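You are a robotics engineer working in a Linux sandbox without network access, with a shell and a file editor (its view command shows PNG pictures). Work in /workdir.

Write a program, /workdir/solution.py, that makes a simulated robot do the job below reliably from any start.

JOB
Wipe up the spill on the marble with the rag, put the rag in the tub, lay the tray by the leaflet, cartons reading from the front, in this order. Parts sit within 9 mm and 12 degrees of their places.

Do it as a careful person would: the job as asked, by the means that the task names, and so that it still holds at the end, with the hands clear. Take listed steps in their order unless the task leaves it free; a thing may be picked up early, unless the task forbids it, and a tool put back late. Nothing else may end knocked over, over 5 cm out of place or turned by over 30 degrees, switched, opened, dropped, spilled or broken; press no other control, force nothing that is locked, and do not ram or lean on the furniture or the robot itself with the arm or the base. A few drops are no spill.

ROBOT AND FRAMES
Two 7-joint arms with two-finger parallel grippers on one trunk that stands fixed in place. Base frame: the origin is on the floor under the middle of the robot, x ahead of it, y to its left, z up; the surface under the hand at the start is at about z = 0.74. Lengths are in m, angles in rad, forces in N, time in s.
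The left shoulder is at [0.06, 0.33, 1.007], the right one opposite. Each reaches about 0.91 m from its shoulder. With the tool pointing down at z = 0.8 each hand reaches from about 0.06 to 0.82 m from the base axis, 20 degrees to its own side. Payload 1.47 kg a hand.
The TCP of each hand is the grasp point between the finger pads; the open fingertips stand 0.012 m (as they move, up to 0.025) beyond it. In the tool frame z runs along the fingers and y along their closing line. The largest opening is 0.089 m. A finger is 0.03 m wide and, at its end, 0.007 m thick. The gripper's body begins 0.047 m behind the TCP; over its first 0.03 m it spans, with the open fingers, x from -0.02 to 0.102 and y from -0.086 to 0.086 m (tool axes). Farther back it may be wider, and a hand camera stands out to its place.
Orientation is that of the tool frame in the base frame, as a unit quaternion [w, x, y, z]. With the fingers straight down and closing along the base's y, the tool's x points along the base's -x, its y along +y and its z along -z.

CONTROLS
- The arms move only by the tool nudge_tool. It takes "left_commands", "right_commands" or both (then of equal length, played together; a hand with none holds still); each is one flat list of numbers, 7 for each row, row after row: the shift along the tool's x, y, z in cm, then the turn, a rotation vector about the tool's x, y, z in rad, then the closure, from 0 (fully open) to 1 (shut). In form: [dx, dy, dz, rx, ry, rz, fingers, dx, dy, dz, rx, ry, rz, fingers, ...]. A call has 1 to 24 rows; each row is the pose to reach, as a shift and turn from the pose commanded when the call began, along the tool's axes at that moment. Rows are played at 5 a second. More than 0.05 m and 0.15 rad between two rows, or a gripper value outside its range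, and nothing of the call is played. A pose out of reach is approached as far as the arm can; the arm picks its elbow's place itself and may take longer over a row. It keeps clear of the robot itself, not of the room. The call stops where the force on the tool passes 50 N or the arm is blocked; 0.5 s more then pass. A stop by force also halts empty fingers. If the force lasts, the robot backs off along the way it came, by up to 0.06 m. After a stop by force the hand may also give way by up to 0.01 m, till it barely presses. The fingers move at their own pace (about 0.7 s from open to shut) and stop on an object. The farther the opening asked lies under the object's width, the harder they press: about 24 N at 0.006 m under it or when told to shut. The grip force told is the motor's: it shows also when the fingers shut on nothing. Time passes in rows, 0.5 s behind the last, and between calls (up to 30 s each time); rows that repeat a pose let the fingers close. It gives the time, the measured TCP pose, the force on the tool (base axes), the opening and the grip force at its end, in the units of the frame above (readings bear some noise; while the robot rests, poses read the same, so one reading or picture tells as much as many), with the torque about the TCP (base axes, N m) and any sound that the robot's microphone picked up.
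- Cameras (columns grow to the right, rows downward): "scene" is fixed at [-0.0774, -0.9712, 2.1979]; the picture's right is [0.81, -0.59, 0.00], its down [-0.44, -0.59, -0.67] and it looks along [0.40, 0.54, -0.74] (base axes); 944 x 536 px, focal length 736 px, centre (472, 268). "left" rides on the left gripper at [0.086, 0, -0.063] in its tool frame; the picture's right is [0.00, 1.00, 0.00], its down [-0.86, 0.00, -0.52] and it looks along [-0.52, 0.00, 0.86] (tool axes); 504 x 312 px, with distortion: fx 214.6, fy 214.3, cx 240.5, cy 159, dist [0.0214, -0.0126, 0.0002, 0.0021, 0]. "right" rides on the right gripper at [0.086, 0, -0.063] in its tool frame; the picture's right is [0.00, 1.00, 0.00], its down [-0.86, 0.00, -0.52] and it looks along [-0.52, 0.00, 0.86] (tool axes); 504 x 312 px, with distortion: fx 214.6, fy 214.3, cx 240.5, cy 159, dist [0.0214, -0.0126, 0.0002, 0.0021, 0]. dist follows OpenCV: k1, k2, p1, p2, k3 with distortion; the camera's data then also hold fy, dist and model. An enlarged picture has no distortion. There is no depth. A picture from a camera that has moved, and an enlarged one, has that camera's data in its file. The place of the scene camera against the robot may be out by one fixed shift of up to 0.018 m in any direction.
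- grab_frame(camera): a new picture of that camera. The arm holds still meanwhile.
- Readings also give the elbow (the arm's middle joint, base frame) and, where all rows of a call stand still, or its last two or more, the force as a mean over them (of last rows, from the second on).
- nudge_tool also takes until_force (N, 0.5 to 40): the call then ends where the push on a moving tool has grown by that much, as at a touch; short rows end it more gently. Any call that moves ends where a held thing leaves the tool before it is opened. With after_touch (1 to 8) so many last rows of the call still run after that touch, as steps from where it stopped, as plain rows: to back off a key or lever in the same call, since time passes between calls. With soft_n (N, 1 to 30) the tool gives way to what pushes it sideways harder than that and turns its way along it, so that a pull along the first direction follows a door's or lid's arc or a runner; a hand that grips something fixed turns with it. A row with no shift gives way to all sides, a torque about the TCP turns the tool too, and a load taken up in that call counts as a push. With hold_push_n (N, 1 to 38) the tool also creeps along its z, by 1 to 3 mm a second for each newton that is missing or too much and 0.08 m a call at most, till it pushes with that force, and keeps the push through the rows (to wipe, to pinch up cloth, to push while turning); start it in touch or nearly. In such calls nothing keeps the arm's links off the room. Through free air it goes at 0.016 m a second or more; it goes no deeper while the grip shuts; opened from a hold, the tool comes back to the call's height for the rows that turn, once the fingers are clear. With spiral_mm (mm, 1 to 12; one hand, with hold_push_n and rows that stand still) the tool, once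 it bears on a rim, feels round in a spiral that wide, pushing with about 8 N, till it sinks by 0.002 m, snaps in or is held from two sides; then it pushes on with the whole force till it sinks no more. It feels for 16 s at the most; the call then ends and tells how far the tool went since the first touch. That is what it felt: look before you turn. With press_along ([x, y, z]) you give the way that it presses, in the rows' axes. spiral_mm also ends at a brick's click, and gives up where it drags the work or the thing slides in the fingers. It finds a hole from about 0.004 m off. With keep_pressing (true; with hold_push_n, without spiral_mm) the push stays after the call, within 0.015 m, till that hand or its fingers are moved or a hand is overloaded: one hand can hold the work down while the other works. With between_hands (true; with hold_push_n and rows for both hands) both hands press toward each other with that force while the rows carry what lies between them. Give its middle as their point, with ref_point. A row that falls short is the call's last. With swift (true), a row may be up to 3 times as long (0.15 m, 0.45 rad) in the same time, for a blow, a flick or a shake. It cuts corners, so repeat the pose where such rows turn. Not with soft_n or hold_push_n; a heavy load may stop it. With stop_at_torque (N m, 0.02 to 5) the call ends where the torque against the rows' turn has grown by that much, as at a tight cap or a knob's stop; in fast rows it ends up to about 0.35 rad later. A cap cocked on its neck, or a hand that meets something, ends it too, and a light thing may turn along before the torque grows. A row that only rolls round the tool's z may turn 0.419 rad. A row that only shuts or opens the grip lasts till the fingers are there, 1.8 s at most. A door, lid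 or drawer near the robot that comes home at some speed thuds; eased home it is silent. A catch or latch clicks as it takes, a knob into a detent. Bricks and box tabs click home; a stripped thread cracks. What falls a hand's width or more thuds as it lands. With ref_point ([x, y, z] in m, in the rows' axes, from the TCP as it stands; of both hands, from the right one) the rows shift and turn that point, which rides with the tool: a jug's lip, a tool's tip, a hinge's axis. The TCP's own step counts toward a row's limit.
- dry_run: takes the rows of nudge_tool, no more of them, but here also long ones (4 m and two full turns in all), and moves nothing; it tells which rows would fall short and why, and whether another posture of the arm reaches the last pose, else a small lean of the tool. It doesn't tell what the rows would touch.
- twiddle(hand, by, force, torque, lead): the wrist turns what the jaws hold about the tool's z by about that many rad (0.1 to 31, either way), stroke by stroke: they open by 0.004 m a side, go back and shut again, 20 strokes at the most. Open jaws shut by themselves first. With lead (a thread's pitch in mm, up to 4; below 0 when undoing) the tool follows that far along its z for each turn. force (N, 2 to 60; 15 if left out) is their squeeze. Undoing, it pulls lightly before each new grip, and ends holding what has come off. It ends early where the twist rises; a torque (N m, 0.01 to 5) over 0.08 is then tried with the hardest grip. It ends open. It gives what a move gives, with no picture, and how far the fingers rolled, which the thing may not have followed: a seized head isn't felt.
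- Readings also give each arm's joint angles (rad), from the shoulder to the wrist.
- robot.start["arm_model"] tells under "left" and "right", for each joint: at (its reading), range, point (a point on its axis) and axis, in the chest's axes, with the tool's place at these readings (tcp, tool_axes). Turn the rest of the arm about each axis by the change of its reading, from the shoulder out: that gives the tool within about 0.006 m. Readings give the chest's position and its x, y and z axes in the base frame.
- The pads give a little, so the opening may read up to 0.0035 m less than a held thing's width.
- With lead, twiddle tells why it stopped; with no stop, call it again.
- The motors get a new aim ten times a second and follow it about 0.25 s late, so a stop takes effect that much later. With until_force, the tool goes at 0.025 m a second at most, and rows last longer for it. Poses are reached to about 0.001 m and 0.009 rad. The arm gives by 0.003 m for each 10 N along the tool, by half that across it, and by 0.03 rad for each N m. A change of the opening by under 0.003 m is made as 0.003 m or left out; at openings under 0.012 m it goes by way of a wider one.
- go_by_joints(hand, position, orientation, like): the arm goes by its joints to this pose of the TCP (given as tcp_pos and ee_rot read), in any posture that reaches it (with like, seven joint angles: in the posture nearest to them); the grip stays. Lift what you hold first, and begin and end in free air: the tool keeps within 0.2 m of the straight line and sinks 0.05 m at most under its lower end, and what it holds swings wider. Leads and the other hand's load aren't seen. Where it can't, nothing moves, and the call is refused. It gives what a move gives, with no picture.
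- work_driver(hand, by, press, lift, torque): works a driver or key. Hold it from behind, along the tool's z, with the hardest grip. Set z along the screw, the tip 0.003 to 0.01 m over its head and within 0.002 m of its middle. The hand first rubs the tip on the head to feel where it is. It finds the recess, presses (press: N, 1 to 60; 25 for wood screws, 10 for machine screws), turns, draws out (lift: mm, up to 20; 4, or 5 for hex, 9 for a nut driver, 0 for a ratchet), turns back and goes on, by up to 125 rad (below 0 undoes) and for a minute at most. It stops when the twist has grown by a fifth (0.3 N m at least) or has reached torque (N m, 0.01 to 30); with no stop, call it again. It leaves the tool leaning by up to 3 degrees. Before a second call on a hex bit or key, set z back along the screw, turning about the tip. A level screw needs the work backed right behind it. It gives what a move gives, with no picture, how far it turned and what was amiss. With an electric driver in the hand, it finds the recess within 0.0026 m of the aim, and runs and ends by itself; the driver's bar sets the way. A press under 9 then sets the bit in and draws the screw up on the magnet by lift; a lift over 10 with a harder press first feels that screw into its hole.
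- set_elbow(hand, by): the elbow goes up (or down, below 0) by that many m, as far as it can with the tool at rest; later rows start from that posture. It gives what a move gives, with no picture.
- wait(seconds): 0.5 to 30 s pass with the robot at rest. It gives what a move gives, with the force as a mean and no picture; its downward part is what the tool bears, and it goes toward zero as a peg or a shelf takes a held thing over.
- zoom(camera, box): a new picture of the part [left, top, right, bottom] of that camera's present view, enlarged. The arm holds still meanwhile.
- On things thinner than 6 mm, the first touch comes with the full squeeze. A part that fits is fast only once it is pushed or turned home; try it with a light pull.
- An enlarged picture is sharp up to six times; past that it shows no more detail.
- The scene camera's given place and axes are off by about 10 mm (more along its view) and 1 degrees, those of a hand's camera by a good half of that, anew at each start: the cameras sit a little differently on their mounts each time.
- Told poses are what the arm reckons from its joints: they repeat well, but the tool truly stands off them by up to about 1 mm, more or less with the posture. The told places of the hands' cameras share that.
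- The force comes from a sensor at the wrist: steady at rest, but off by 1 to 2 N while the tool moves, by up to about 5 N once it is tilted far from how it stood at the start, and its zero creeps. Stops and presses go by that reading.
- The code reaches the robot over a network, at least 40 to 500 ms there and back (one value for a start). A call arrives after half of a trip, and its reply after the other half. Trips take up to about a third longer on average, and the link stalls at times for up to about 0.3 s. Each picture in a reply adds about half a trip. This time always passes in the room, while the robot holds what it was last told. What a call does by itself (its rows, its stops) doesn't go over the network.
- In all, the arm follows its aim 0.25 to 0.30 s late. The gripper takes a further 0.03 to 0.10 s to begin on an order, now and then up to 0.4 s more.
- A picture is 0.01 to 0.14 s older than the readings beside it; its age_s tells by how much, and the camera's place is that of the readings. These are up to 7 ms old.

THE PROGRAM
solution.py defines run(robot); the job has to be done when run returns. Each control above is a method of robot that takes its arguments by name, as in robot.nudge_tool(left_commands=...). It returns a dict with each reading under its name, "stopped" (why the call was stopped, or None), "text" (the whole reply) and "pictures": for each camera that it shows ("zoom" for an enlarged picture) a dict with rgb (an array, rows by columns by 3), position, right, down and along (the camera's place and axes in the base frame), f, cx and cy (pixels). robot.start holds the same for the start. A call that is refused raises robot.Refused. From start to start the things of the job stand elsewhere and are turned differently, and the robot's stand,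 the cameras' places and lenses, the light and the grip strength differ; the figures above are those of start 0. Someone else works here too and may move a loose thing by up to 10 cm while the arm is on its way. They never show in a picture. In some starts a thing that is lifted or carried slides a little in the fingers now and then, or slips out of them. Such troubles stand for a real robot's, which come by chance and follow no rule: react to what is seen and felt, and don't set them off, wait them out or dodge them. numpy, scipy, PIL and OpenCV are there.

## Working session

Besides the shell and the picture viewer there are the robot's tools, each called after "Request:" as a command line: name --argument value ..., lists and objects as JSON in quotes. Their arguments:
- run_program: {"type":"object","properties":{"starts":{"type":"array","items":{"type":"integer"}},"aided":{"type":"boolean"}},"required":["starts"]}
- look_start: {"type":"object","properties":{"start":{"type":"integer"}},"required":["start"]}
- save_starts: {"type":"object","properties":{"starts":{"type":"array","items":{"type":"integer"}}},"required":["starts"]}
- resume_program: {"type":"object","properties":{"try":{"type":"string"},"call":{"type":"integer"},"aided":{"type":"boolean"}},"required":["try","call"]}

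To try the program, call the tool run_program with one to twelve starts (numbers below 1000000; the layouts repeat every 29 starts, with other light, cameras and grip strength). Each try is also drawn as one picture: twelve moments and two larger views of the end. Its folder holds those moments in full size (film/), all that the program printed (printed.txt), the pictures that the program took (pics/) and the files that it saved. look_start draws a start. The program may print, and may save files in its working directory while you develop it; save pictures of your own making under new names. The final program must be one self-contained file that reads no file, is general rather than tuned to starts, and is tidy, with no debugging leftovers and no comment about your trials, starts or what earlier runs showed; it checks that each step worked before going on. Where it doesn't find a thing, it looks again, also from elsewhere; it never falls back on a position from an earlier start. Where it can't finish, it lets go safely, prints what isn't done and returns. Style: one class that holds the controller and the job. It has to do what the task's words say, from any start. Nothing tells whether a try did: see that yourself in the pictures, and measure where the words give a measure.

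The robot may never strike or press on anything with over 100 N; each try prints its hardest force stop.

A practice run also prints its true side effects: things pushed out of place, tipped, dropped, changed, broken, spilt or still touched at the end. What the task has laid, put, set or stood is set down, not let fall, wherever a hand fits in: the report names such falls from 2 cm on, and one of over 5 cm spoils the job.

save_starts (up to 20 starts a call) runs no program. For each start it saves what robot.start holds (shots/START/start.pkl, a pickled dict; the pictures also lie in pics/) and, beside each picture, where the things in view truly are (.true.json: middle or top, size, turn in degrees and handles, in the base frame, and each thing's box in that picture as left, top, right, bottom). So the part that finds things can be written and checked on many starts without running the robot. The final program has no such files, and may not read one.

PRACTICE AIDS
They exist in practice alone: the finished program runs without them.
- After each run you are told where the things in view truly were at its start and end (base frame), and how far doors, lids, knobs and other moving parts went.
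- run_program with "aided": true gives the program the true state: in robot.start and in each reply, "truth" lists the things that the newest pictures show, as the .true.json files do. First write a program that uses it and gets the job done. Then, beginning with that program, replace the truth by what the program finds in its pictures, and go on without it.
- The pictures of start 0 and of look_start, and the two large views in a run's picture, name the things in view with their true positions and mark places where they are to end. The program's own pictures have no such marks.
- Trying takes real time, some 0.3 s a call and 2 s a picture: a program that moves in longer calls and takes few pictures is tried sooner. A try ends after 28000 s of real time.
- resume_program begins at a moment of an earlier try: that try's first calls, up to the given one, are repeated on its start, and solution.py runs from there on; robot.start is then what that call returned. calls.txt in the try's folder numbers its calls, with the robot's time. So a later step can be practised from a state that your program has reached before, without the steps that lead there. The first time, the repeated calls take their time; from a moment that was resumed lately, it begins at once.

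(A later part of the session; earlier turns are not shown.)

View /workdir/tmp/a.png

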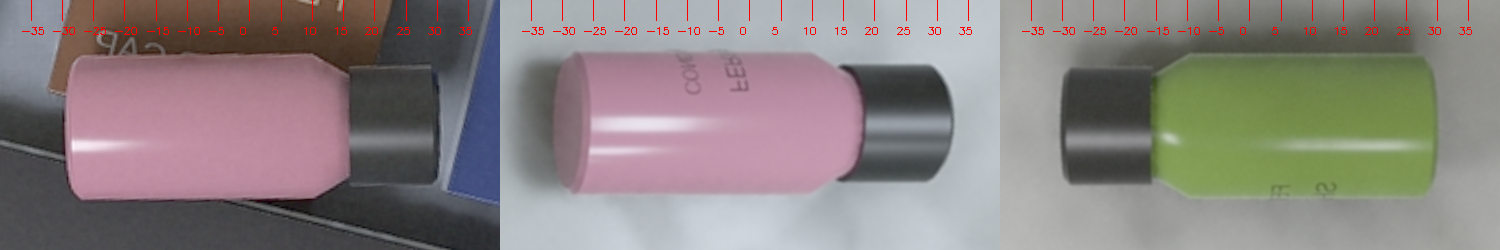

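```bash
cd /workdir && ls && cat mk.sh && cat src/a_head.py && cat src/b_see.py
```

```text
dev
mk.sh
pics
runs
shots
solution.py
src
start0
tmp
#!/bin/sh
# ./mk.sh final | lay | wipe | all
cd /workdir; cat src/a_head.py src/b_see.py src/c_geom.py src/d_job.py > dev/sol.py
cp dev/sol.py solution.py
case "$1" in
 final) ;;
 lay) cat dev/spy.py >> solution.py; echo "WIPE, LAY, LIMIT = False, True, ${2:-650}" >> solution.py;;
 drop) cat dev/spy.py >> solution.py; echo "WIPE, LAY, LIMIT, DROP, SEED = False, True, ${2:-900}, 0.4, ${3:-0}" >> solution.py;;
 wipe) cat dev/spy.py >> solution.py; echo "WIPE, LAY, LIMIT = True, False, ${2:-330}" >> solution.py;;
 *) cat dev/spy.py >> solution.py; echo "WIPE, LAY, LIMIT = True, True, ${2:-1000}" >> solution.py;;
esac
python -c "import solution" && wc -l src/*.py | tr '\n' ' '
"""Wipe up the spill, put the rag in the tub, and lay the guest tray as its leaflet shows."""
import itertools
from types import SimpleNamespace

import cv2
import numpy as np
from scipy.optimize import least_squares, linprog
from scipy.spatial.transform import Rotation

PI = np.pi
TABLE = 0.74

# The robot. A tool pose is (x, y, z, yaw, lean): the jaws close along a level line, at yaw = pi the
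# hand's camera is on the far side, and a lean above 0 raises the camera.
SIDE = {"left": 1, "right": -1}
SHOULDER = {hand: np.array([0.06, 0.33 * side, 1.007]) for hand, side in SIDE.items()}
CAMERA = np.array([0.086, 0.0, -0.063])
WRIST = 0.247
WIDEST = 0.0887
TIP_BY_OPENING = ([0.0, 0.022, 0.036, 0.052, 0.062, WIDEST], [0.0244, 0.0254, 0.0244, 0.0225, 0.0207, 0.0122])

# The things: their sizes by kind, and for each its kind and colour (hue, its spread, least saturation).
SIZE = {"long": (0.19, 0.028, 0.018), "small": (0.052, 0.053, 0.018), "bottle": (0.023, 0.023, 0.058),
        "tray": (0.284, 0.178, 0.016), "tub": (0.18, 0.16, 0.04), "rag": (0.115, 0.115, 0.024),
        "leaflet": (0.42, 0.193, 0.265)}
KIND = {"tray": "tray", "tub": "tub", "rag": "rag", "leaflet": "leaflet", "dental kit": "long", "comb": "long",
        "sewing kit": "small", "shower cap": "small", "soap": "small",
        "bath gel": "bottle", "conditioner": "bottle", "shampoo": "bottle"}
COLOUR = {"tray": (224, 35, 0.08), "tub": (8, 9, 0.4), "rag": (62, 10, 0.6), "spill": (35, 9, 0.4),
          "comb": (262, 16, 0.22), "sewing kit": (145, 28, 0.24), "shower cap": (21, 11, 0.28),
          "soap": (228, 16, 0.36), "bath gel": (40, 10, 0.42), "conditioner": (340, 20, 0.2),
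          "shampoo": (88, 16, 0.32)}
LOGO = {"long": (-0.0595, 0.0035, 0.0054), "small": (0.0, 0.0125, 0.0056)}    # x, y and radius of the printed ring
TRAY_FLOOR = 0.003

# The leaflet's plan, in the order of its steps: places on the tray, x to the right and y to the back.
PLACES = {"dental kit": (0.022, -0.0087), "comb": (0.022, -0.055),
          "sewing kit": (0.089, 0.044), "shower cap": (0.022, 0.044), "soap": (-0.045, 0.044),
          "bath gel": (-0.106, -0.048), "conditioner": (-0.106, 0.0), "shampoo": (-0.106, 0.048)}
FRONT = -PI / 2                                                              # yaw of what reads from the robot
SKEW = np.radians(20)                                                        # a tray turned farther is set square
# Coloured patches of the leaflet's print: from its middle to the right, and up its face from the foot.
PRINT = [("soap", 0.113, 0.081), ("shower cap", 0.146, 0.081), ("sewing kit", 0.180, 0.081), ("comb", 0.142, 0.037),
         ("comb", -0.028, 0.050), ("soap", -0.024, 0.078), ("shower cap", 0.002, 0.069), ("sewing kit", 0.025, 0.061)]
LEAFLET_SLOPE = np.radians(54)


def wrap(angle, period=2 * PI):
    return (angle + period / 2) % period - period / 2


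def frame(position=(0, 0, 0), yaw=0.0, pitch=0.0):
    """A 4 x 4 pose, turned about z and then about its own y."""
    c, s, cp, sp = np.cos(yaw), np.sin(yaw), np.cos(pitch), np.sin(pitch)
    x, y, z = position
    return np.array([[c * cp, -s, c * sp, x], [s * cp, c, s * sp, y], [-sp, 0, cp, z], [0, 0, 0, 1.0]])


def yaw_of(pose):
    return np.arctan2(-pose[0, 1], pose[1, 1])


def tool_frame(pose):
    return frame(pose[:3], pose[3], PI + pose[4])


def tool_pose(matrix):
    return np.array([*matrix[:3, 3], yaw_of(matrix), np.arctan2(matrix[2, 0], -matrix[2, 2])])


def apply(pose, points):
    return np.asarray(points) @ pose[:3, :3].T + pose[:3, 3]


def carried(poses, points):
    """The points of a frame as they lie under each of its poses."""
    return points @ poses[:, :3, :3].transpose(0, 2, 1) + poses[:, None, :3, 3]


def resting(name, xy, yaw=0.0, floor=TABLE):
    """The pose of a thing's middle when it stands upright at xy."""
    return frame((xy[0], xy[1], floor + SIZE[KIND[name]][2] / 2), yaw)


def gap(a, b):
    """How far apart two poses are, seen from above."""
    return np.linalg.norm(a[:2, 3] - b[:2, 3])


def ring(length, width, radius, z, steps=5):
    """The outline of a level rectangle with round corners."""
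    points = []
    for k, (i, j) in enumerate(((1, 1), (-1, 1), (-1, -1), (1, -1))):
        for a in np.linspace(k * PI / 2, (k + 1) * PI / 2, steps if radius else 1):
            points.append((i * (length / 2 - radius) + radius * np.cos(a),
                           j * (width / 2 - radius) + radius * np.sin(a), z))
    return np.array(points)


def circle(radius, z):
    angles = np.linspace(0, 2 * PI, 20, endpoint=False)
    return np.c_[radius * np.cos(angles), radius * np.sin(angles), np.full(20, z)]


def block(xs, ys, zs):
    return np.array(list(itertools.product(xs, ys, zs)), float)


# Points that span what is seen of each kind in its own colour; of a bottle that is the body under the black cap.
HULL = {kind: block(*[(-s / 2, s / 2) for s in SIZE[kind]]) for kind in ("long", "small", "rag")}
HULL["tray"] = np.r_[ring(0.284, 0.178, 0.028, 0.0065), ring(0.272, 0.166, 0.022, -0.008)]
HULL["tub"] = np.r_[ring(0.18, 0.16, 0.01, 0.02), ring(0.176, 0.156, 0.01, -0.02)]
HULL["bottle"] = np.r_[circle(0.0115, -0.029), circle(0.0115, 0.013)]
CAP = np.r_[circle(0.0098, 0.015), circle(0.0098, 0.029)]
LID = circle(0.0072, 0.029)                                                  # the coloured disc on the cap


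def tip_length(opening):
    return np.interp(opening, *TIP_BY_OPENING)


def finger_blocks(opening):
    """Convex pieces, in the tool frame, that hold the fingers and their links."""
    tip, half = tip_length(opening), opening / 2
    pieces = []
    for s in (-1, 1):
        def level(z, width, inner, outer):
            return block((-width, width), (s * inner, s * outer), (z,))
        knuckle = level(tip - 0.036, 0.016, half, half + 0.017)
        root = level(tip - 0.062, 0.017, max(half - 0.018, 0), half + 0.03)
        pieces += [np.r_[level(tip, 0.015, half, half + 0.007), level(tip - 0.018, 0.015, half, half + 0.009), knuckle],
                   np.r_[knuckle, root]]
    return pieces


def project(view, points):
    local = (np.asarray(points) - view.position) @ view.axes
    return view.centre + view.f * local[..., :2] / np.maximum(local[..., 2:], 0.005)


def unproject(view, pixels, z):
    """Where the sight lines through these pixels meet the level z."""
    flat = (np.asarray(pixels, float) - view.centre) / view.f
    rays = np.concatenate([flat, np.ones_like(flat[..., :1])], -1) @ view.axes.T
    return view.position + rays * (z - view.position[2]) / np.minimum(rays[..., 2:], -0.05)


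def sample(image, pixels):
    """The image's values at these pixels; 0 outside it."""
    grid = np.asarray(pixels, np.float32)
    values = cv2.remap(image.astype(np.float32), grid.reshape(-1, grid.shape[-2], 2), None, cv2.INTER_LINEAR)
    return values.reshape(grid.shape[:-1] + image.shape[2:])


def outline(view, points):
    return cv2.convexHull(np.clip(project(view, points), -1e4, 1e4).astype(np.float32))[:, 0]


def painted(view, points):
    """The mask of the pixels that the hull of these points covers."""
    mask = np.zeros(view.rgb.shape[:2], np.uint8)
    cv2.fillConvexPoly(mask, np.round(outline(view, points) * 16).astype(np.int32), 1, shift=4)
    return mask > 0


def morph(mask, operation, radius):
    kernel = cv2.getStructuringElement(cv2.MORPH_ELLIPSE, (2 * radius + 1,) * 2)
    return cv2.morphologyEx(mask.astype(np.uint8), operation, kernel) > 0


def blur(image, sigma):
    return cv2.GaussianBlur(image.astype(np.float32), (0, 0), sigma)


def blobs(mask, least):
    """The connected parts of a mask, largest first."""
    count, labels, stats, _ = cv2.connectedComponentsWithStats(mask.astype(np.uint8))
    order = sorted(range(1, count), key=lambda k: -stats[k, 4])
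    return [labels == k for k in order[:12] if stats[k, 4] >= least]


def pixels_of(mask):
    return np.argwhere(mask)[:, ::-1].astype(float)


def straighten(picture):
    """A picture without distortion, with the camera's place as it is told."""
    rgb, f, cx, cy = picture["rgb"], picture["f"], picture["cx"] - 0.5, picture["cy"] - 0.5
    valid = np.ones(rgb.shape[:2], np.uint8)
    if picture.get("dist") is not None:
        lens, ideal = (np.array([[f, 0, cx], [0, fy, cy], [0, 0, 1]]) for fy in (picture.get("fy", f), f))
        maps = cv2.initUndistortRectifyMap(lens, np.array(picture["dist"]), None, ideal, rgb.shape[1::-1], cv2.CV_32FC1)
        rgb = cv2.remap(rgb, *maps, cv2.INTER_LINEAR, borderMode=cv2.BORDER_REPLICATE)
        valid = cv2.remap(valid, *maps, cv2.INTER_NEAREST)
    return SimpleNamespace(rgb=rgb, valid=valid > 0, f=f, centre=np.array([cx, cy]), position=np.array(picture["position"]),
                           axes=np.array([picture["right"], picture["down"], picture["along"]]).T)


def remount(view, mount):
    """The view as it is when the camera sits off its told place by mount (shift and turn in its own axes)."""
    return SimpleNamespace(**{**vars(view), "position": view.position + view.axes @ mount[:3],
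                              "axes": view.axes @ Rotation.from_rotvec(mount[3:]).as_matrix()})


def add_colours(view, white):
    """Adds hue, saturation, brightness and brightness against the surroundings; white is the marble's colour."""
    view.balanced = blur(view.rgb, 0.7) / white.astype(np.float32) + 0.01
    view.hue, view.saturation, view.value = cv2.split(cv2.cvtColor(view.balanced, cv2.COLOR_RGB2HSV))
    plain = (view.valid & (view.saturation < 0.2) & (view.value > 0.4))[::4, ::4]
    spread = 0.035 * view.f / 4 / (view.position[2] - TABLE)
    around = (blur(view.value[::4, ::4] * plain, spread) + 0.01) / (blur(plain, spread) + 0.01)
    view.shade = view.value / cv2.resize(around, view.value.shape[::-1])
    view.logarithm = np.log(view.balanced + 0.08)
    view.inner = morph(np.pad(view.valid, 1), cv2.MORPH_ERODE, 3)[1:-1, 1:-1]
    view.masks = {}
    return view


def marble_colour(views):
    """The colour that this camera gives to the marble, which fills most of these views."""
    pixels = np.concatenate([blur(v.rgb, 1.5)[v.valid][::7] for v in views]) + 1
    tint = np.log(pixels / pixels.mean(1, keepdims=True))
    for tolerance in (np.inf, 0.08, 0.03):
        near = abs(tint - np.median(tint, 0)).max(1) < tolerance
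        pixels, tint = pixels[near], tint[near]
    return np.exp(np.median(tint, 0)) * np.median(pixels.mean(1))


def colour_mask(view, name, level=0):
    """The pixels in a thing's colour; levels 1 and 2 also take in paler ones, as under a sheen."""
    if (name, level) not in view.masks:
        if name in COLOUR:
            hue, spread, least = COLOUR[name]
            mask = (abs(wrap(view.hue - hue, 360)) < spread) & (view.saturation > least * (1, 0.75, 0.5)[level])
            mask &= view.shade > 0.1
            if name == "tray":
                mask = morph(mask & (view.saturation < 0.26) & (view.shade > 0.55), cv2.MORPH_OPEN, 1)
        else:
            mask = (view.shade < (0.3, 0.42, 0.56)[level]) & (view.value * view.saturation < 0.07)
        view.masks[name, level] = mask & view.valid
    return view.masks[name, level]


def calibrate(views, middle):
    """How a hand's camera sits on its mount: the correction under which the marble's veins agree in all views.

    Returns the correction and the miss that is left, in m."""
    step, count, radius = 0.0015, 440, 18
    ticks = (np.arange(count) - count / 2) * step
    grid = np.stack(np.broadcast_arrays(middle[0] + ticks[:, None], middle[1] + ticks[None, :], TABLE), -1)
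    bare = [morph(v.valid & (v.saturation < 0.12) & (v.shade > 0.5) & (v.rgb.max(2) < 250), cv2.MORPH_ERODE, 3)
            for v in views]
    mount, left_over = np.zeros(6), np.inf
    for reach in (26, 6, 3):
        placed, maps, pairs = [remount(v, mount) for v in views], [], []
        for view, mask in zip(placed, bare):
            pixels = project(view, grid)
            level, weight = sample(np.log(view.value), pixels), sample(mask, pixels)
            fine, coarse = (blur(level * weight, s) / (blur(weight, s) + 1e-4) for s in (1.2, 5))
            maps.append((np.clip(fine - coarse, -0.06, 0.06) * weight, weight))
        for i, j in itertools.combinations(range(len(views)), 2):
            for u, v in itertools.product(range(radius + reach, count - radius - reach, 14), repeat=2):
                patch = np.s_[u - radius:u + radius + 1, v - radius:v + radius + 1]
                if maps[i][1][patch].mean() < 0.97 or maps[j][1][patch].mean() < 0.9 or maps[i][0][patch].std() < 0.005:
                    continue
                wide = radius + reach
                score = cv2.matchTemplate(maps[j][0][u - wide:u + wide + 1, v - wide:v + wide + 1], maps[i][0][patch],
                                          cv2.TM_CCOEFF_NORMED)
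                k, m = np.unravel_index(score.argmax(), score.shape)
                if score[k, m] > 0.72 and 0 < min(k, m) and max(k, m) < 2 * reach:
                    peak = [(a - c) / (2 * (a - 2 * b + c)) for a, b, c in (score[k - 1:k + 2, m], score[k, m - 1:m + 2])]
                    twin = grid[u, v] + step * np.array([k + peak[0] - reach, m + peak[1] - reach, 0])
                    pairs.append((i, j, *project(placed[i], grid[u, v]), *project(placed[j], twin)))
        if len(pairs) < 30:
            return mount, np.inf
        pairs = np.array(pairs)
        index, rows = pairs[:, :2].astype(int), np.arange(len(pairs))

        def misses(x):
            spots = np.array([unproject(remount(v, x), pairs[:, 2:].reshape(-1, 2, 2), TABLE) for v in views])
            apart = spots[index[:, 0], rows, 0, :2] - spots[index[:, 1], rows, 1, :2]
            return np.r_[apart.ravel() * 1000, x[:3] / 0.01, x[3:] / 0.02]

        for loss in ("soft_l1", "cauchy"):
            result = least_squares(misses, mount, loss=loss, f_scale=0.5, x_scale=0.01)
            mount, left_over = result.x, np.median(abs(result.fun)) / 1000
    return mount, left_over


def find_leaflet(views):
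    """The leaflet's pose, from the coloured patches of its print; None if they are not seen."""
    marks = np.array([(u, v * np.cos(LEAFLET_SLOPE) - SIZE["leaflet"][1] / 2, TABLE + v * np.sin(LEAFLET_SLOPE))
                      for _, u, v in PRINT])
    patches = [[np.array([pixels_of(b).mean(0) for b in blobs(colour_mask(view, name), 6)] + [(-1e4, -1e4)])
                for name, _, _ in PRINT] for view in views]

    def misses(poses):
        c, s = np.cos(poses[:, 2]), np.sin(poses[:, 2])
        columns = []
        for k, (x, y, z) in enumerate(marks):
            points = np.c_[poses[:, 0] + c * x - s * y, poses[:, 1] + s * x + c * y, np.full(len(poses), z)]
            for view, seen in zip(views, patches):
                columns.append(np.linalg.norm(project(view, points)[:, None] - seen[k], axis=2).min(1))
        return np.minimum(np.array(columns).T, 8)

    poses = block(np.arange(0.6, 1.15, 0.01), np.arange(-0.3, 0.6, 0.01), FRONT + np.arange(-0.6, 0.61, 0.1))
    for span in (0.003, 0.001):
        best = poses[misses(poses).sum(1).argmin()]
        poses = best + block(*[np.arange(-6, 7) * span] * 2, np.arange(-6, 7) * span * 5)
    best = poses[misses(poses).sum(1).argmin()]
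    found = misses(best[None]).reshape(len(marks), -1).min(1) < 3
    return resting("leaflet", best[:2], best[2]) if found.sum() >= 5 else None


def millimetre(view, pose):
    """Pixels to a millimetre at this pose."""
    return 0.001 * view.f / max((pose[:3, 3] - view.position) @ view.axes[:, 2], 0.02)


def share_seen(view, points):
    """The part of the hull of these points that is in the picture and not behind a finger."""
    if ((points - view.position) @ view.axes[:, 2]).min() < 0.01:
        return 0.0
    return min(1.0, (painted(view, points) & view.valid).sum() / (cv2.contourArea(outline(view, points)) + 1e-6))


def edge_points(view, blob):
    """The points of a blob's border that are the thing's own edge, and not a finger's or the picture's."""
    border = np.concatenate(cv2.findContours(blob.astype(np.uint8), cv2.RETR_EXTERNAL, cv2.CHAIN_APPROX_NONE)[0])[:, 0]
    border = border[view.inner[border[:, 1], border[:, 0]]]
    return border[::max(1, len(border) // 300)].astype(float)


def fit_outline(view, hull, edges, pose):
    """Slides and turns a pose till the hull's outline lies on the edge points; also gives the part that then do."""
    unit = max(1.0, 0.8 * millimetre(view, pose))

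    def moved(x):
        return pose @ frame((0.05 * x[0], 0.05 * x[1], 0), 0.5 * x[2])

    def misses(x):
        pixels = project(view, apply(moved(x), hull))
        corners = pixels[cv2.convexHull(pixels.astype(np.float32), returnPoints=False)[:, 0]]
        sides = np.roll(corners, -1, 0) - corners
        normals = sides[:, ::-1] * (1, -1) / (np.linalg.norm(sides, axis=1)[:, None] + 1e-9)
        return np.r_[((edges @ normals.T - (corners * normals).sum(1)).max(1) + 0.5) / unit, x]

    x = np.zeros(3)
    for loss, scale in (("soft_l1", 2.0), ("cauchy", 1.0)):
        result = least_squares(misses, x, loss=loss, f_scale=scale, max_nfev=30, ftol=1e-4)
        x = result.x
    return moved(x), np.mean(abs(result.fun[:len(edges)]) < 2.2)


def filled(blob):
    borders = cv2.findContours(blob.astype(np.uint8), cv2.RETR_EXTERNAL, cv2.CHAIN_APPROX_NONE)[0]
    return cv2.drawContours(np.zeros(blob.shape, np.uint8), borders, -1, 1, -1) > 0


def overlap(view, blob, points):
    """How well a blob and the hull of these points agree, from 0 to 1."""
    model = painted(view, points) & view.valid
    rim = morph(model, cv2.MORPH_GRADIENT, 1)
    return (model & blob & ~rim).sum() / max(1, ((model | blob) & ~rim).sum())


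def rectangle(points):
    """Middle, sides (the longer first) and yaw of the smallest rectangle round these points, seen from above."""
    middle, sides, angle = cv2.minAreaRect((points[:, :2] * 1000).astype(np.float32))
    return np.array(middle) / 1000, np.sort(sides)[::-1] / 1000, np.radians(angle) + (sides[0] < sides[1]) * PI / 2


def patches_of(view, name, level):
    """The patches of a thing's colour that are not too large for it: (mask, middle, sides, yaw) of each."""
    length, width, height = SIZE[KIND[name]]
    scale = 0.001 * view.f / (view.position[2] - TABLE)
    mask = morph(colour_mask(view, name, level), cv2.MORPH_CLOSE, max(1, int(1.5 * scale)))
    for blob in blobs(mask, 0.08 * length * width * 1e6 * scale ** 2):
        blob = filled(blob) & view.valid
        middle, sides, yaw = rectangle(unproject(view, pixels_of(blob), TABLE + height * 0.6))
        if sides[0] < 1.3 * length + 2 * height and 0.5 * width < sides[1] < 1.5 * width + 2 * height:
            yield blob, middle, sides, yaw


def sight_large(view, name, level, floor_at):
    """Fits the tray, the tub or the rag to each patch of its colour; yields (pose, agreement from 0 to 1)."""
    for blob, middle, _, yaw in patches_of(view, name, level):
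        pose, edges = resting(name, middle, yaw), edge_points(view, blob)
        if name == "rag":
            yield pose, min(1.0, blob.sum() / painted(view, apply(pose, HULL[name])).sum() / 0.35)
        elif len(edges) >= 20:
            pose, on_edge = max((fit_outline(view, HULL[name], edges, pose @ frame(yaw=turn)) for turn in (0, PI / 2)),
                                key=lambda fit: fit[1])
            yield pose, min(overlap(view, blob, apply(pose, HULL[name])), on_edge + 0.1)


def edge_steps(view, kind, poses):
    """The change of colour across each piece of a carton's edges, for each of some poses that lie close together.

    Also gives which pieces are in view, and which belong to the outline."""
    corners, middle = HULL[kind], poses[len(poses) // 2]
    pixels = project(view, apply(middle, corners))
    order = cv2.convexHull(pixels.astype(np.float32), returnPoints=False)[:, 0]
    contour = {tuple(sorted(pair)) for pair in zip(order, np.roll(order, 1))}
    points, normals, outer = [], [], []
    for a, b in sorted(contour | {(1, 3), (3, 7), (5, 7), (1, 5)}):
        side = pixels[b] - pixels[a]
        count = round(np.linalg.norm(corners[b] - corners[a]) / 0.009)
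        if np.linalg.norm(side) > 3 * count:
            points.append(np.linspace(corners[a], corners[b], 4 * count + 2)[1:-1])
            normals += [side[::-1] * (1, -1) / np.linalg.norm(side)] * 4 * count
            outer += [(a, b) in contour] * count
    if not points:
        return np.zeros((len(poses), 1)), np.zeros((len(poses), 1), bool), np.ones(1, bool)
    pixels = project(view, carried(poses, np.concatenate(points)))
    across = np.array(normals) * np.clip(0.9 * millimetre(view, middle), 1.2, 2.2)
    steps = (sample(view.logarithm, pixels + across) - sample(view.logarithm, pixels - across))
    seen = sample(view.inner, pixels).reshape(len(poses), -1, 4).min(2) > 0.99
    return abs(steps.reshape(len(poses), -1, 4, 3).mean(2)).max(2) * seen, seen, np.array(outer)


def fit_edges(view, kind, pose, stages):
    """Moves a carton's pose onto its edges, trying in each stage all the given changes of it (in its own frame).

    Returns the pose and the part of its visible outline along which there is an edge."""
    for changes in stages:
        poses = pose @ changes
        steps, seen, outer = edge_steps(view, kind, poses)
        best = np.where(seen, np.sqrt(np.minimum(steps, 1.0)), 0.25).sum(1).argmax()
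        pose = poses[best]
    return pose, (steps[best, outer] > 0.07).sum() / max(8, seen[best, outer].sum())


def level_changes(along, across, turn):
    """All changes of a pose in its level plane; each of the three ranges is (step, steps to either side)."""
    return np.array([frame((x, y, 0), yaw) for x, y, yaw in
                     block(*(step * np.arange(-count, count + 1) for step, count in (along, across, turn)))])


FINE = level_changes((0.0005, 3), (0.0005, 3), (0.005, 3))
SEARCH = {"long": [level_changes((0, 0), (0.0013, 7), (0.013, 7)), level_changes((0.0012, 55), (0, 0), (0, 0)), FINE],
          "small": [level_changes((0.0015, 5), (0.0015, 5), (0.045, 5)), level_changes((0.0007, 2), (0.0007, 2), (0.015, 3)), FINE]}


def has_colour(view, name, pose):
    """Whether the top of a carton in this pose shows its colour, be it pale under a sheen."""
    top = painted(view, apply(pose, HULL[KIND[name]][1::2] * (0.9, 0.8, 1))) & view.valid
    if top.sum() < 20:
        return False
    if name in COLOUR:
        return colour_mask(view, name, 2)[top].mean() > 0.4
    return colour_mask(view, name, 2)[top].mean() > 0.25 and np.median((view.value * view.saturation)[top]) < 0.07


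def sight_carton(view, name, guess):
    """Fits a carton near a guessed pose; gives (pose, agreement from 0 to 1)."""
    pose, on_edge = fit_edges(view, KIND[name], guess, SEARCH[KIND[name]])
    return pose, on_edge * has_colour(view, name, pose)


def sight_cartons(view, name, level, floor_at):
    """Fits a carton to each patch of its colour; yields (pose, agreement from 0 to 1)."""
    for blob, middle, _, yaw in patches_of(view, name, level):
        pose, edges = resting(name, middle, yaw, floor_at(middle)), edge_points(view, blob)
        if KIND[name] == "small" and len(edges) >= 20:
            pose = max((fit_outline(view, HULL["small"], edges, pose @ frame(yaw=turn)) for turn in (0, PI / 4)),
                       key=lambda fit: fit[1])[0]
        yield sight_carton(view, name, pose)


def match_bottle(view, name, pose):
    """Shifts a bottle's pose to where its body, black cap and coloured top fit best; gives (pose, agreement)."""
    colour = (colour_mask(view, name, 2) * np.clip(view.shade / 0.3, 0, 1)).astype(np.float32)
    dark = np.clip((0.75 - view.shade) / 0.45, 0, 1).astype(np.float32)
    for reach in (22, 5, 0):
        body, cap, top = (painted(view, apply(pose, points)) for points in (HULL["bottle"], CAP, LID))
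        top &= (view.position - apply(pose, (0, 0, 0.029))) @ pose[:3, 2] > 0
        cap &= ~top
        body &= ~cap & ~top
        if min(cap.sum(), (body | top).sum()) < 5:
            return pose, 0.0
        halo = morph(body | cap, cv2.MORPH_DILATE, max(2, int(3 * millimetre(view, pose)))) & ~(body | cap | top)
        if reach:
            x, y, w, h = cv2.boundingRect(halo.astype(np.uint8))
            pad = int(reach * millimetre(view, pose)) + 1
            score = sum(cv2.matchTemplate(np.pad(image, pad)[y:y + h + 2 * pad, x:x + w + 2 * pad],
                                          weights[y:y + h, x:x + w].astype(np.float32), cv2.TM_CCORR)
                        for image, weights in ((colour, 0.5 * body + 1.0 * top - 0.5 * cap - 0.3 * halo),
                                               (dark, 1.0 * cap - 1.0 * top - 0.3 * halo)))
            shift = np.array(np.unravel_index(score.argmax(), score.shape))[::-1] - pad
            anchor = apply(pose, (0, 0, 0.022))
            pose = frame(unproject(view, project(view, anchor) + shift, anchor[2]) - anchor) @ pose
    own = (body | top) & view.valid
    if not own.any() or not (cap & view.valid).any():
        return pose, 0.0
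    contrast = 1 - np.median(view.value[cap & view.valid]) / np.percentile(view.value[own], 70)
    return pose, min(colour[own].mean() + 0.1, contrast + 0.5, 1.35 - colour[halo].mean(), 1.0)


def sight_bottles(view, name, level, floor_at):
    """Fits a bottle, standing and lying, to each patch of its colour; yields (pose, agreement from 0 to 1)."""
    scale = 0.001 * view.f / (view.position[2] - TABLE)
    for blob in blobs(colour_mask(view, name, level) & (view.shade > 0.3), 40 * scale ** 2):
        for height in (0.025, 0.058):
            middle, sides, yaw = rectangle(unproject(view, pixels_of(blob), TABLE + height))
            if sides[0] < (0.1 if height < 0.05 else 0.03):
                yield match_bottle(view, name, resting(name, middle, 0, floor_at(middle)))
        middle, sides, yaw = rectangle(unproject(view, pixels_of(blob), TABLE + 0.012))
        if 0.03 < sides[0] < 0.08 and sides[1] < 0.04:
            for turn in (0, PI):
                pose, agreement = match_bottle(view, name, frame((*middle, floor_at(middle) + 0.0115), yaw + turn, PI / 2))
                yield pose, agreement - 0.05


def read_print(view, name, pose):
    """Turns a carton's pose so that its logo is where the print has it; None if the logo is not plain to see."""
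    x, y, radius = LOGO[KIND[name]]
    top, ink = SIZE[KIND[name]][2] / 2, view.balanced.min(2)
    turned = [pose @ frame(yaw=turn) for turn in np.arange(0, 2 * PI, PI if KIND[name] == "long" else PI / 2)]
    centres = block(*[c + np.arange(-4, 5) * 0.0005 for c in (x, y)], (top,))[:, None]
    scores = []
    for candidate in turned:
        on, off = (sample(ink, project(view, apply(candidate, centres + circle(r, 0)))) for r in (radius, radius + 0.0022))
        scores.append(np.percentile((on - off) / (on + off + 0.05), 25, axis=1).max())
    second, best = np.sort(scores)[-2:]
    return turned[int(np.argmax(scores))] if best > 0.07 and best > 2.5 * second else None


def refit(view, name, pose):
    """Fits a part near a pose; gives (pose, agreement from 0 to 1)."""
    return (match_bottle if KIND[name] == "bottle" else sight_carton)(view, name, pose)


SIGHT = {"long": sight_cartons, "small": sight_cartons, "bottle": sight_bottles,
         "tray": sight_large, "tub": sight_large, "rag": sight_large}
```

```bash
cd /workdir && cat src/c_geom.py
```

```text
def extent(name, pose):
    """Points that span the whole of a thing."""
    return apply(pose, np.r_[HULL["bottle"], CAP] if KIND[name] == "bottle" else HULL[KIND[name]])


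def outside(*parts):
    """Signed distance to a solid, from the signed distances to the bounds that make it."""
    parts = np.array(np.broadcast_arrays(*parts))
    return np.linalg.norm(np.maximum(parts, 0), axis=0) + np.minimum(parts.max(0), 0)


def footprint_distance(kind, x, y):
    radius = {"tray": 0.028, "tub": 0.01, "bottle": 0.0115}.get(kind, 0.0)
    return outside(abs(x) - SIZE[kind][0] / 2 + radius, abs(y) - SIZE[kind][1] / 2 + radius) - radius


def distance(name, pose, points):
    """How far points are from a thing; of the tray and the tub only the rim counts."""
    kind = KIND[name]
    x, y, z = np.moveaxis((points - pose[:3, 3]) @ pose[:3, :3], -1, 0)
    _, depth, height = SIZE[kind]
    beside = footprint_distance(kind, x, y)
    if kind in ("tray", "tub"):
        return outside(abs(beside + 0.004) - 0.004, z - height / 2)
    if kind == "leaflet":
        face = (z + height / 2) * np.cos(LEAFLET_SLOPE) - (y + depth / 2) * np.sin(LEAFLET_SLOPE)
        return np.maximum(face, outside(beside, z - height / 2)) - 0.006
    return outside(beside, abs(z) - height / 2)


def clearance(points, things):
    """The least distance of each set of points (along the last axis but one) from any of the things."""
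    least = np.full(points.shape[:-2], 0.05)
    low, high = points.reshape(-1, 3).min(0), points.reshape(-1, 3).max(0)
    for name, pose in things.items():
        if outside(*np.maximum(low - pose[:3, 3], pose[:3, 3] - high)) < np.linalg.norm(SIZE[KIND[name]]) / 2 + 0.05:
            least = np.minimum(least, distance(name, pose, points).min(-1))
    return least


def rim_points(name, pose, spacing=0.008):
    """Points all round the foot and the top of a thing."""
    length, width, height = SIZE[KIND[name]]
    along, across = (np.linspace(-s / 2, s / 2, int(s / spacing) + 2) for s in (length, width))
    heights = (-height / 2, height / 2)
    points = np.r_[block(along, across[[0, -1]], heights), block(along[[0, -1]], across, heights)]
    return apply(pose, points[footprint_distance(KIND[name], *points.T[:2]) < 0.002])


def lying(pose):
    return pose[2, 2] < 0.5


def flat(name, pose):
    """Whether a part stands upright on the marble or on the tray's floor."""
    return pose[2, 2] > 0.998 and pose[2, 3] < TABLE + TRAY_FLOOR + SIZE[KIND[name]][2] / 2 + 0.002


def surface(things, points):
    """How high the marble, or what lies on it, is under each point."""
    heights = np.full(len(points), TABLE)
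    for name, pose in things.items():
        if KIND[name] in ("tray", "tub", "long", "small"):
            x, y, _ = apply(np.linalg.inv(frame(pose[:3, 3], yaw_of(pose))), points).T
            inside, top = -footprint_distance(KIND[name], x, y), pose[2, 3] + SIZE[KIND[name]][2] / 2
            if name in ("tray", "tub"):
                top = np.interp(inside, (0.004, 0.008), (top, TABLE + TRAY_FLOOR))
            heights = np.where(inside > 0, np.maximum(heights, top), heights)
    return heights


def settled(name, pose, things, eye):
    """How a part rests on the things under it, if it is where this pose is as seen from the eye."""
    length, width, height = SIZE[KIND[name]]
    if KIND[name] != "bottle":
        halves, turn = (length / 2 - 0.002, width / 2 - 0.002), 0
    else:
        halves, height, turn = ((0.027, 0), width, PI / 2) if lying(pose) else ((0, 0), height, 0)
    sole = block(*[np.linspace(-half, half, 1 + int(half / 0.002)) for half in halves], (0,))
    level = frame(pose[:3, 3], yaw_of(pose))
    heights = surface(things, apply(level, sole))
    bounds = [(None, None)] + [(-0.6, 0.6) if half else (0, 0) for half in halves]
    z, dx, dy = (heights[0], 0, 0) if np.ptp(heights) == 0 else linprog(
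        (1, 0, 0), -np.c_[np.ones(len(sole)), sole[:, :2]], -heights, bounds=bounds).x
    level[:3, :3] = level[:3, :3] @ Rotation.from_euler("YX", (-np.arctan(dx), np.arctan(dy))).as_matrix()
    level[:3, 3] = eye + (pose[:3, 3] - eye) * (z + height / 2 / level[2, 2] - eye[2]) / (pose[2, 3] - eye[2])
    return level @ frame(pitch=turn)


def gripper_points(opening):
    """Points on the fingers, the gripper's body and the wrist, in the tool frame."""
    tip, half = tip_length(opening), opening / 2
    parts = [block(np.linspace(-0.02, 0.102, 8), np.linspace(-0.086, 0.086, 11), (-0.047,)),
             block((-0.03, 0.04, 0.115), (-0.086, 0, 0.086), (-0.08,)),
             block((-0.055, 0.03, 0.115), (-0.06, 0, 0.06), (-0.12,)),
             block((-0.06, 0.06), (-0.06, 0.06), (-0.18, -0.24))]
    for back, thick in ((0, 0.007), (0.006, 0.009), (0.012, 0.0115), (0.018, 0.014), (0.027, 0.015), (0.036, 0.017),
                        (0.048, 0.024), (0.06, 0.03)):
        parts.append(block(np.linspace(-0.015, 0.015, 6), (-half - thick, -half, half, half + thick), (tip - back,)))
    return np.concatenate(parts)


def strain(hand, tools):
    """How hard tool poses are for an arm: 0 at ease, rising toward full stretch and the wrist's stop, then inf."""
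    x, z = tools[:, :3, 0], tools[:, :3, 2]
    wrist = tools[:, :3, 3] - WRIST * z - SHOULDER[hand]
    outward = wrist - (wrist * z).sum(1)[:, None] * z
    outward /= np.linalg.norm(outward, axis=1)[:, None]
    stretch = np.linalg.norm(wrist - 0.076 * outward, axis=1)
    twist = np.arccos(np.clip((outward * x).sum(1), -1, 1))
    cost = np.maximum(stretch - 0.57, 0) * 12 + np.maximum(twist - 1.0, 0) ** 2 * 0.4
    across = -SIDE[hand] * (wrist + SHOULDER[hand])[:, 1]
    return np.where((stretch < 0.632) & (stretch > 0.22) & (twist < 2.5) & (across < 0.25), cost, np.inf)


def bearing(hand, pose):
    """The direction in which the wrist lies from the shoulder."""
    wrist = apply(tool_frame(pose), (0, 0, -WRIST)) - SHOULDER[hand]
    return np.arctan2(wrist[1], wrist[0])


def sway(hand, pose):
    """How far the tool's yaw is turned from the one at which the camera is on the side away from the shoulder."""
    return wrap(pose[3] - bearing(hand, pose) - PI)


def unwound(hand, pose):
    """The tool pose with its yaw counted so that turning evenly between two of them never passes the wrist's stop."""
    return np.array([*pose[:3], bearing(hand, pose) + PI + sway(hand, pose), pose[4]])


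def raised(pose, by):
    return pose + np.array([0, 0, by, 0, 0])


def between(a, b, step=0.04, turn=0.11):
    """Tool poses from a (left out) to b, no farther apart than step and turn."""
    count = np.ceil(max(np.linalg.norm(b[:3] - a[:3]) / step, np.linalg.norm(b[3:] - a[3:]) / turn, 1))
    return [a + (b - a) * k / count for k in range(1, int(count) + 1)]


def frames(poses):
    return np.array([tool_frame(pose) for pose in poses])


def list_grips(kind):
    """The ways to hold a kind of thing: the tool's frame in the thing's, the width between the pads, and a cost."""
    length, width, height = SIZE[kind]
    grips = []

    def add(tip, yaw, lean, size, cost, bite=0.0):
        tool = frame(tip, yaw, PI + lean) @ frame((0, 0, bite - tip_length(size)))
        grips.append(SimpleNamespace(tool=tool, width=size, cost=cost, steep=abs(lean) > 1))

    for lean in (0, 0.25, 0.45, 0.65):
        rise = 0.015 * np.sin(lean) - height / 2
        if kind == "small":
            for k in range(4):
                add((0, 0, rise + 0.0065), k * PI / 2, lean, (width, length)[k % 2], lean ** 2)
        elif kind == "long":
            for yaw, offset in itertools.product((0, PI), np.arange(-3, 4) * 0.015):
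                add((offset * np.cos(yaw), 0, rise + 0.0065), yaw, lean, width, lean ** 2 + 15 * abs(offset - 0.015))
        elif kind == "bottle":
            add((0, 0, 0.001), 0, lean, width, lean ** 2, 0.008)
        elif kind == "tray":
            for side, turn, offset in itertools.product((-1, 1), (0, PI), (-0.07, 0, 0.07)):
                add((offset, side * 0.085, rise + 0.006), turn, lean, 0.007, lean ** 2 + 8 * abs(offset))
    if kind == "bottle":
        for lean, bite in ((1.1, 0.003), (PI / 2, 0.007), (-PI / 2, 0.007), (1.9, 0.004), (-1.24, 0.004)):
            add((0, 0, -0.002), 0, lean, width, 2.0, bite)
    return grips


GRIPS = {kind: list_grips(kind) for kind in ("small", "long", "bottle", "tray")}


def spins(name, pose):
    """The poses in which a thing looks the same as in this one."""
    count = 1 if KIND[name] != "bottle" else 2 if lying(pose) else 18
    return np.array([pose @ frame(yaw=2 * PI * k / count) for k in range(count)])


def grip_costs(hand, name, pose, things):
    """For each grip: the cost of coming down on the thing in this pose with it (inf: can't), and the tool's pose."""
    costs, poses = [], []
    for grip in GRIPS[KIND[name]]:
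        askew = spins(name, pose) @ grip.tool
        options = [unwound(hand, tool_pose(tool)) for tool in askew]
        tools = frames(options)
        cost = np.maximum(strain(hand, tools), strain(hand, frame((0, 0, 0.09)) @ tools))
        cost += 0.01 * (1 - tools[:, 0, 0]) + 10 * abs(askew[:, 2, 1])
        cost[[abs(option[4]) > 1.15 or (option[4] > 0.8 and abs(sway(hand, option)) < 0.5) for option in options]] = np.inf
        can = np.isfinite(cost)
        if can.any():
            points = carried(tools[can], gripper_points(grip.width + 0.005))
            room = clearance(points, things) + 0.002
            fits = (room > 0) & (points[..., 2].min(1) > TABLE + 0.0015)
            cost[can] += np.where(fits, (np.maximum(0.012 - room, 0) / 0.007) ** 2, np.inf)
        costs.append(cost.min())
        poses.append(options[cost.argmin()])
    return np.array(costs), poses


def righted(pose):
    """The pose with the wrist over the same spot but the tool leaning little, so that the wrist can turn freely."""
    lean = min(pose[4], 0.4)
    shift = WRIST * (np.sin(pose[4]) - np.sin(lean)) * np.array([np.cos(pose[3]), np.sin(pose[3])])
    return np.array([*pose[:2] + shift, pose[2], pose[3], lean])


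def find_route(hand, start, goal, points, things):
    """Corner poses of the lowest way between two tool poses that keeps the points (tool frame) clear of all things."""
    start, goal = unwound(hand, start), unwound(hand, goal)
    along, inward = goal[:2] - start[:2], SHOULDER[hand][:2] - (start + goal)[:2] / 2
    sideways, inward = along[::-1] * (-1, 1) / (np.linalg.norm(along) + 1e-6), inward / np.linalg.norm(inward)
    detours = (None, 0.06 * sideways, -0.06 * sideways, 0.1 * inward, 0.2 * inward)
    turning = abs(sway(hand, start) - sway(hand, goal)) > 0.15
    for height, detour in itertools.product(np.arange(min(start[2], goal[2]), 1.2, 0.015), detours):
        ends = [raised(pose, max(0, height - pose[2])) for pose in (start, goal)]
        corners = [righted(pose) if turning and pose[4] > 0.5 else pose for pose in ends]
        if detour is not None:
            corners.insert(1, (corners[0] + corners[1]) / 2 + np.r_[detour, 0, 0, 0])
        corners = [ends[0]] + corners + [ends[1]]
        tools = frames([p for a, b in zip(corners, corners[1:]) for p in between(a, b, 0.015, 0.12)])
        if np.isfinite(strain(hand, tools[1:])).all():
            swept = carried(tools, points)
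            if swept[..., 2].min() > TABLE + 0.012 and clearance(swept, things).min() > 0.011:
                return corners + [goal]
    return None


def viewpoints(hand, target, reach, aside):
    """Tool poses from which the camera sees a point from that far, each from another direction.

    With aside (rad), the point lies high in the picture and that far to one side, clear of what the hand holds."""
    outward = np.arctan2(*(target - SHOULDER[hand])[1::-1]) + PI
    for turn, lean in ((0, 0.4), (0, 0.9), (0.9, 0.1), (-0.9, 0.1), (0, 0.05), (0.6, 0.85), (-0.6, 0.85), (0, 1.15),
                       (1.7, 0.1), (-1.7, 0.1)):
        for side in {aside, -aside}:
            pose = np.array([0, 0, 0, outward + turn, lean])
            dip = 0.25 if side else 0.47
            sight = np.array([-np.sin(dip) * np.cos(side), np.sin(side), np.cos(dip) * np.cos(side)])
            pose[:3] = target - apply(tool_frame(pose), CAMERA + reach * sight)
            yield pose
```

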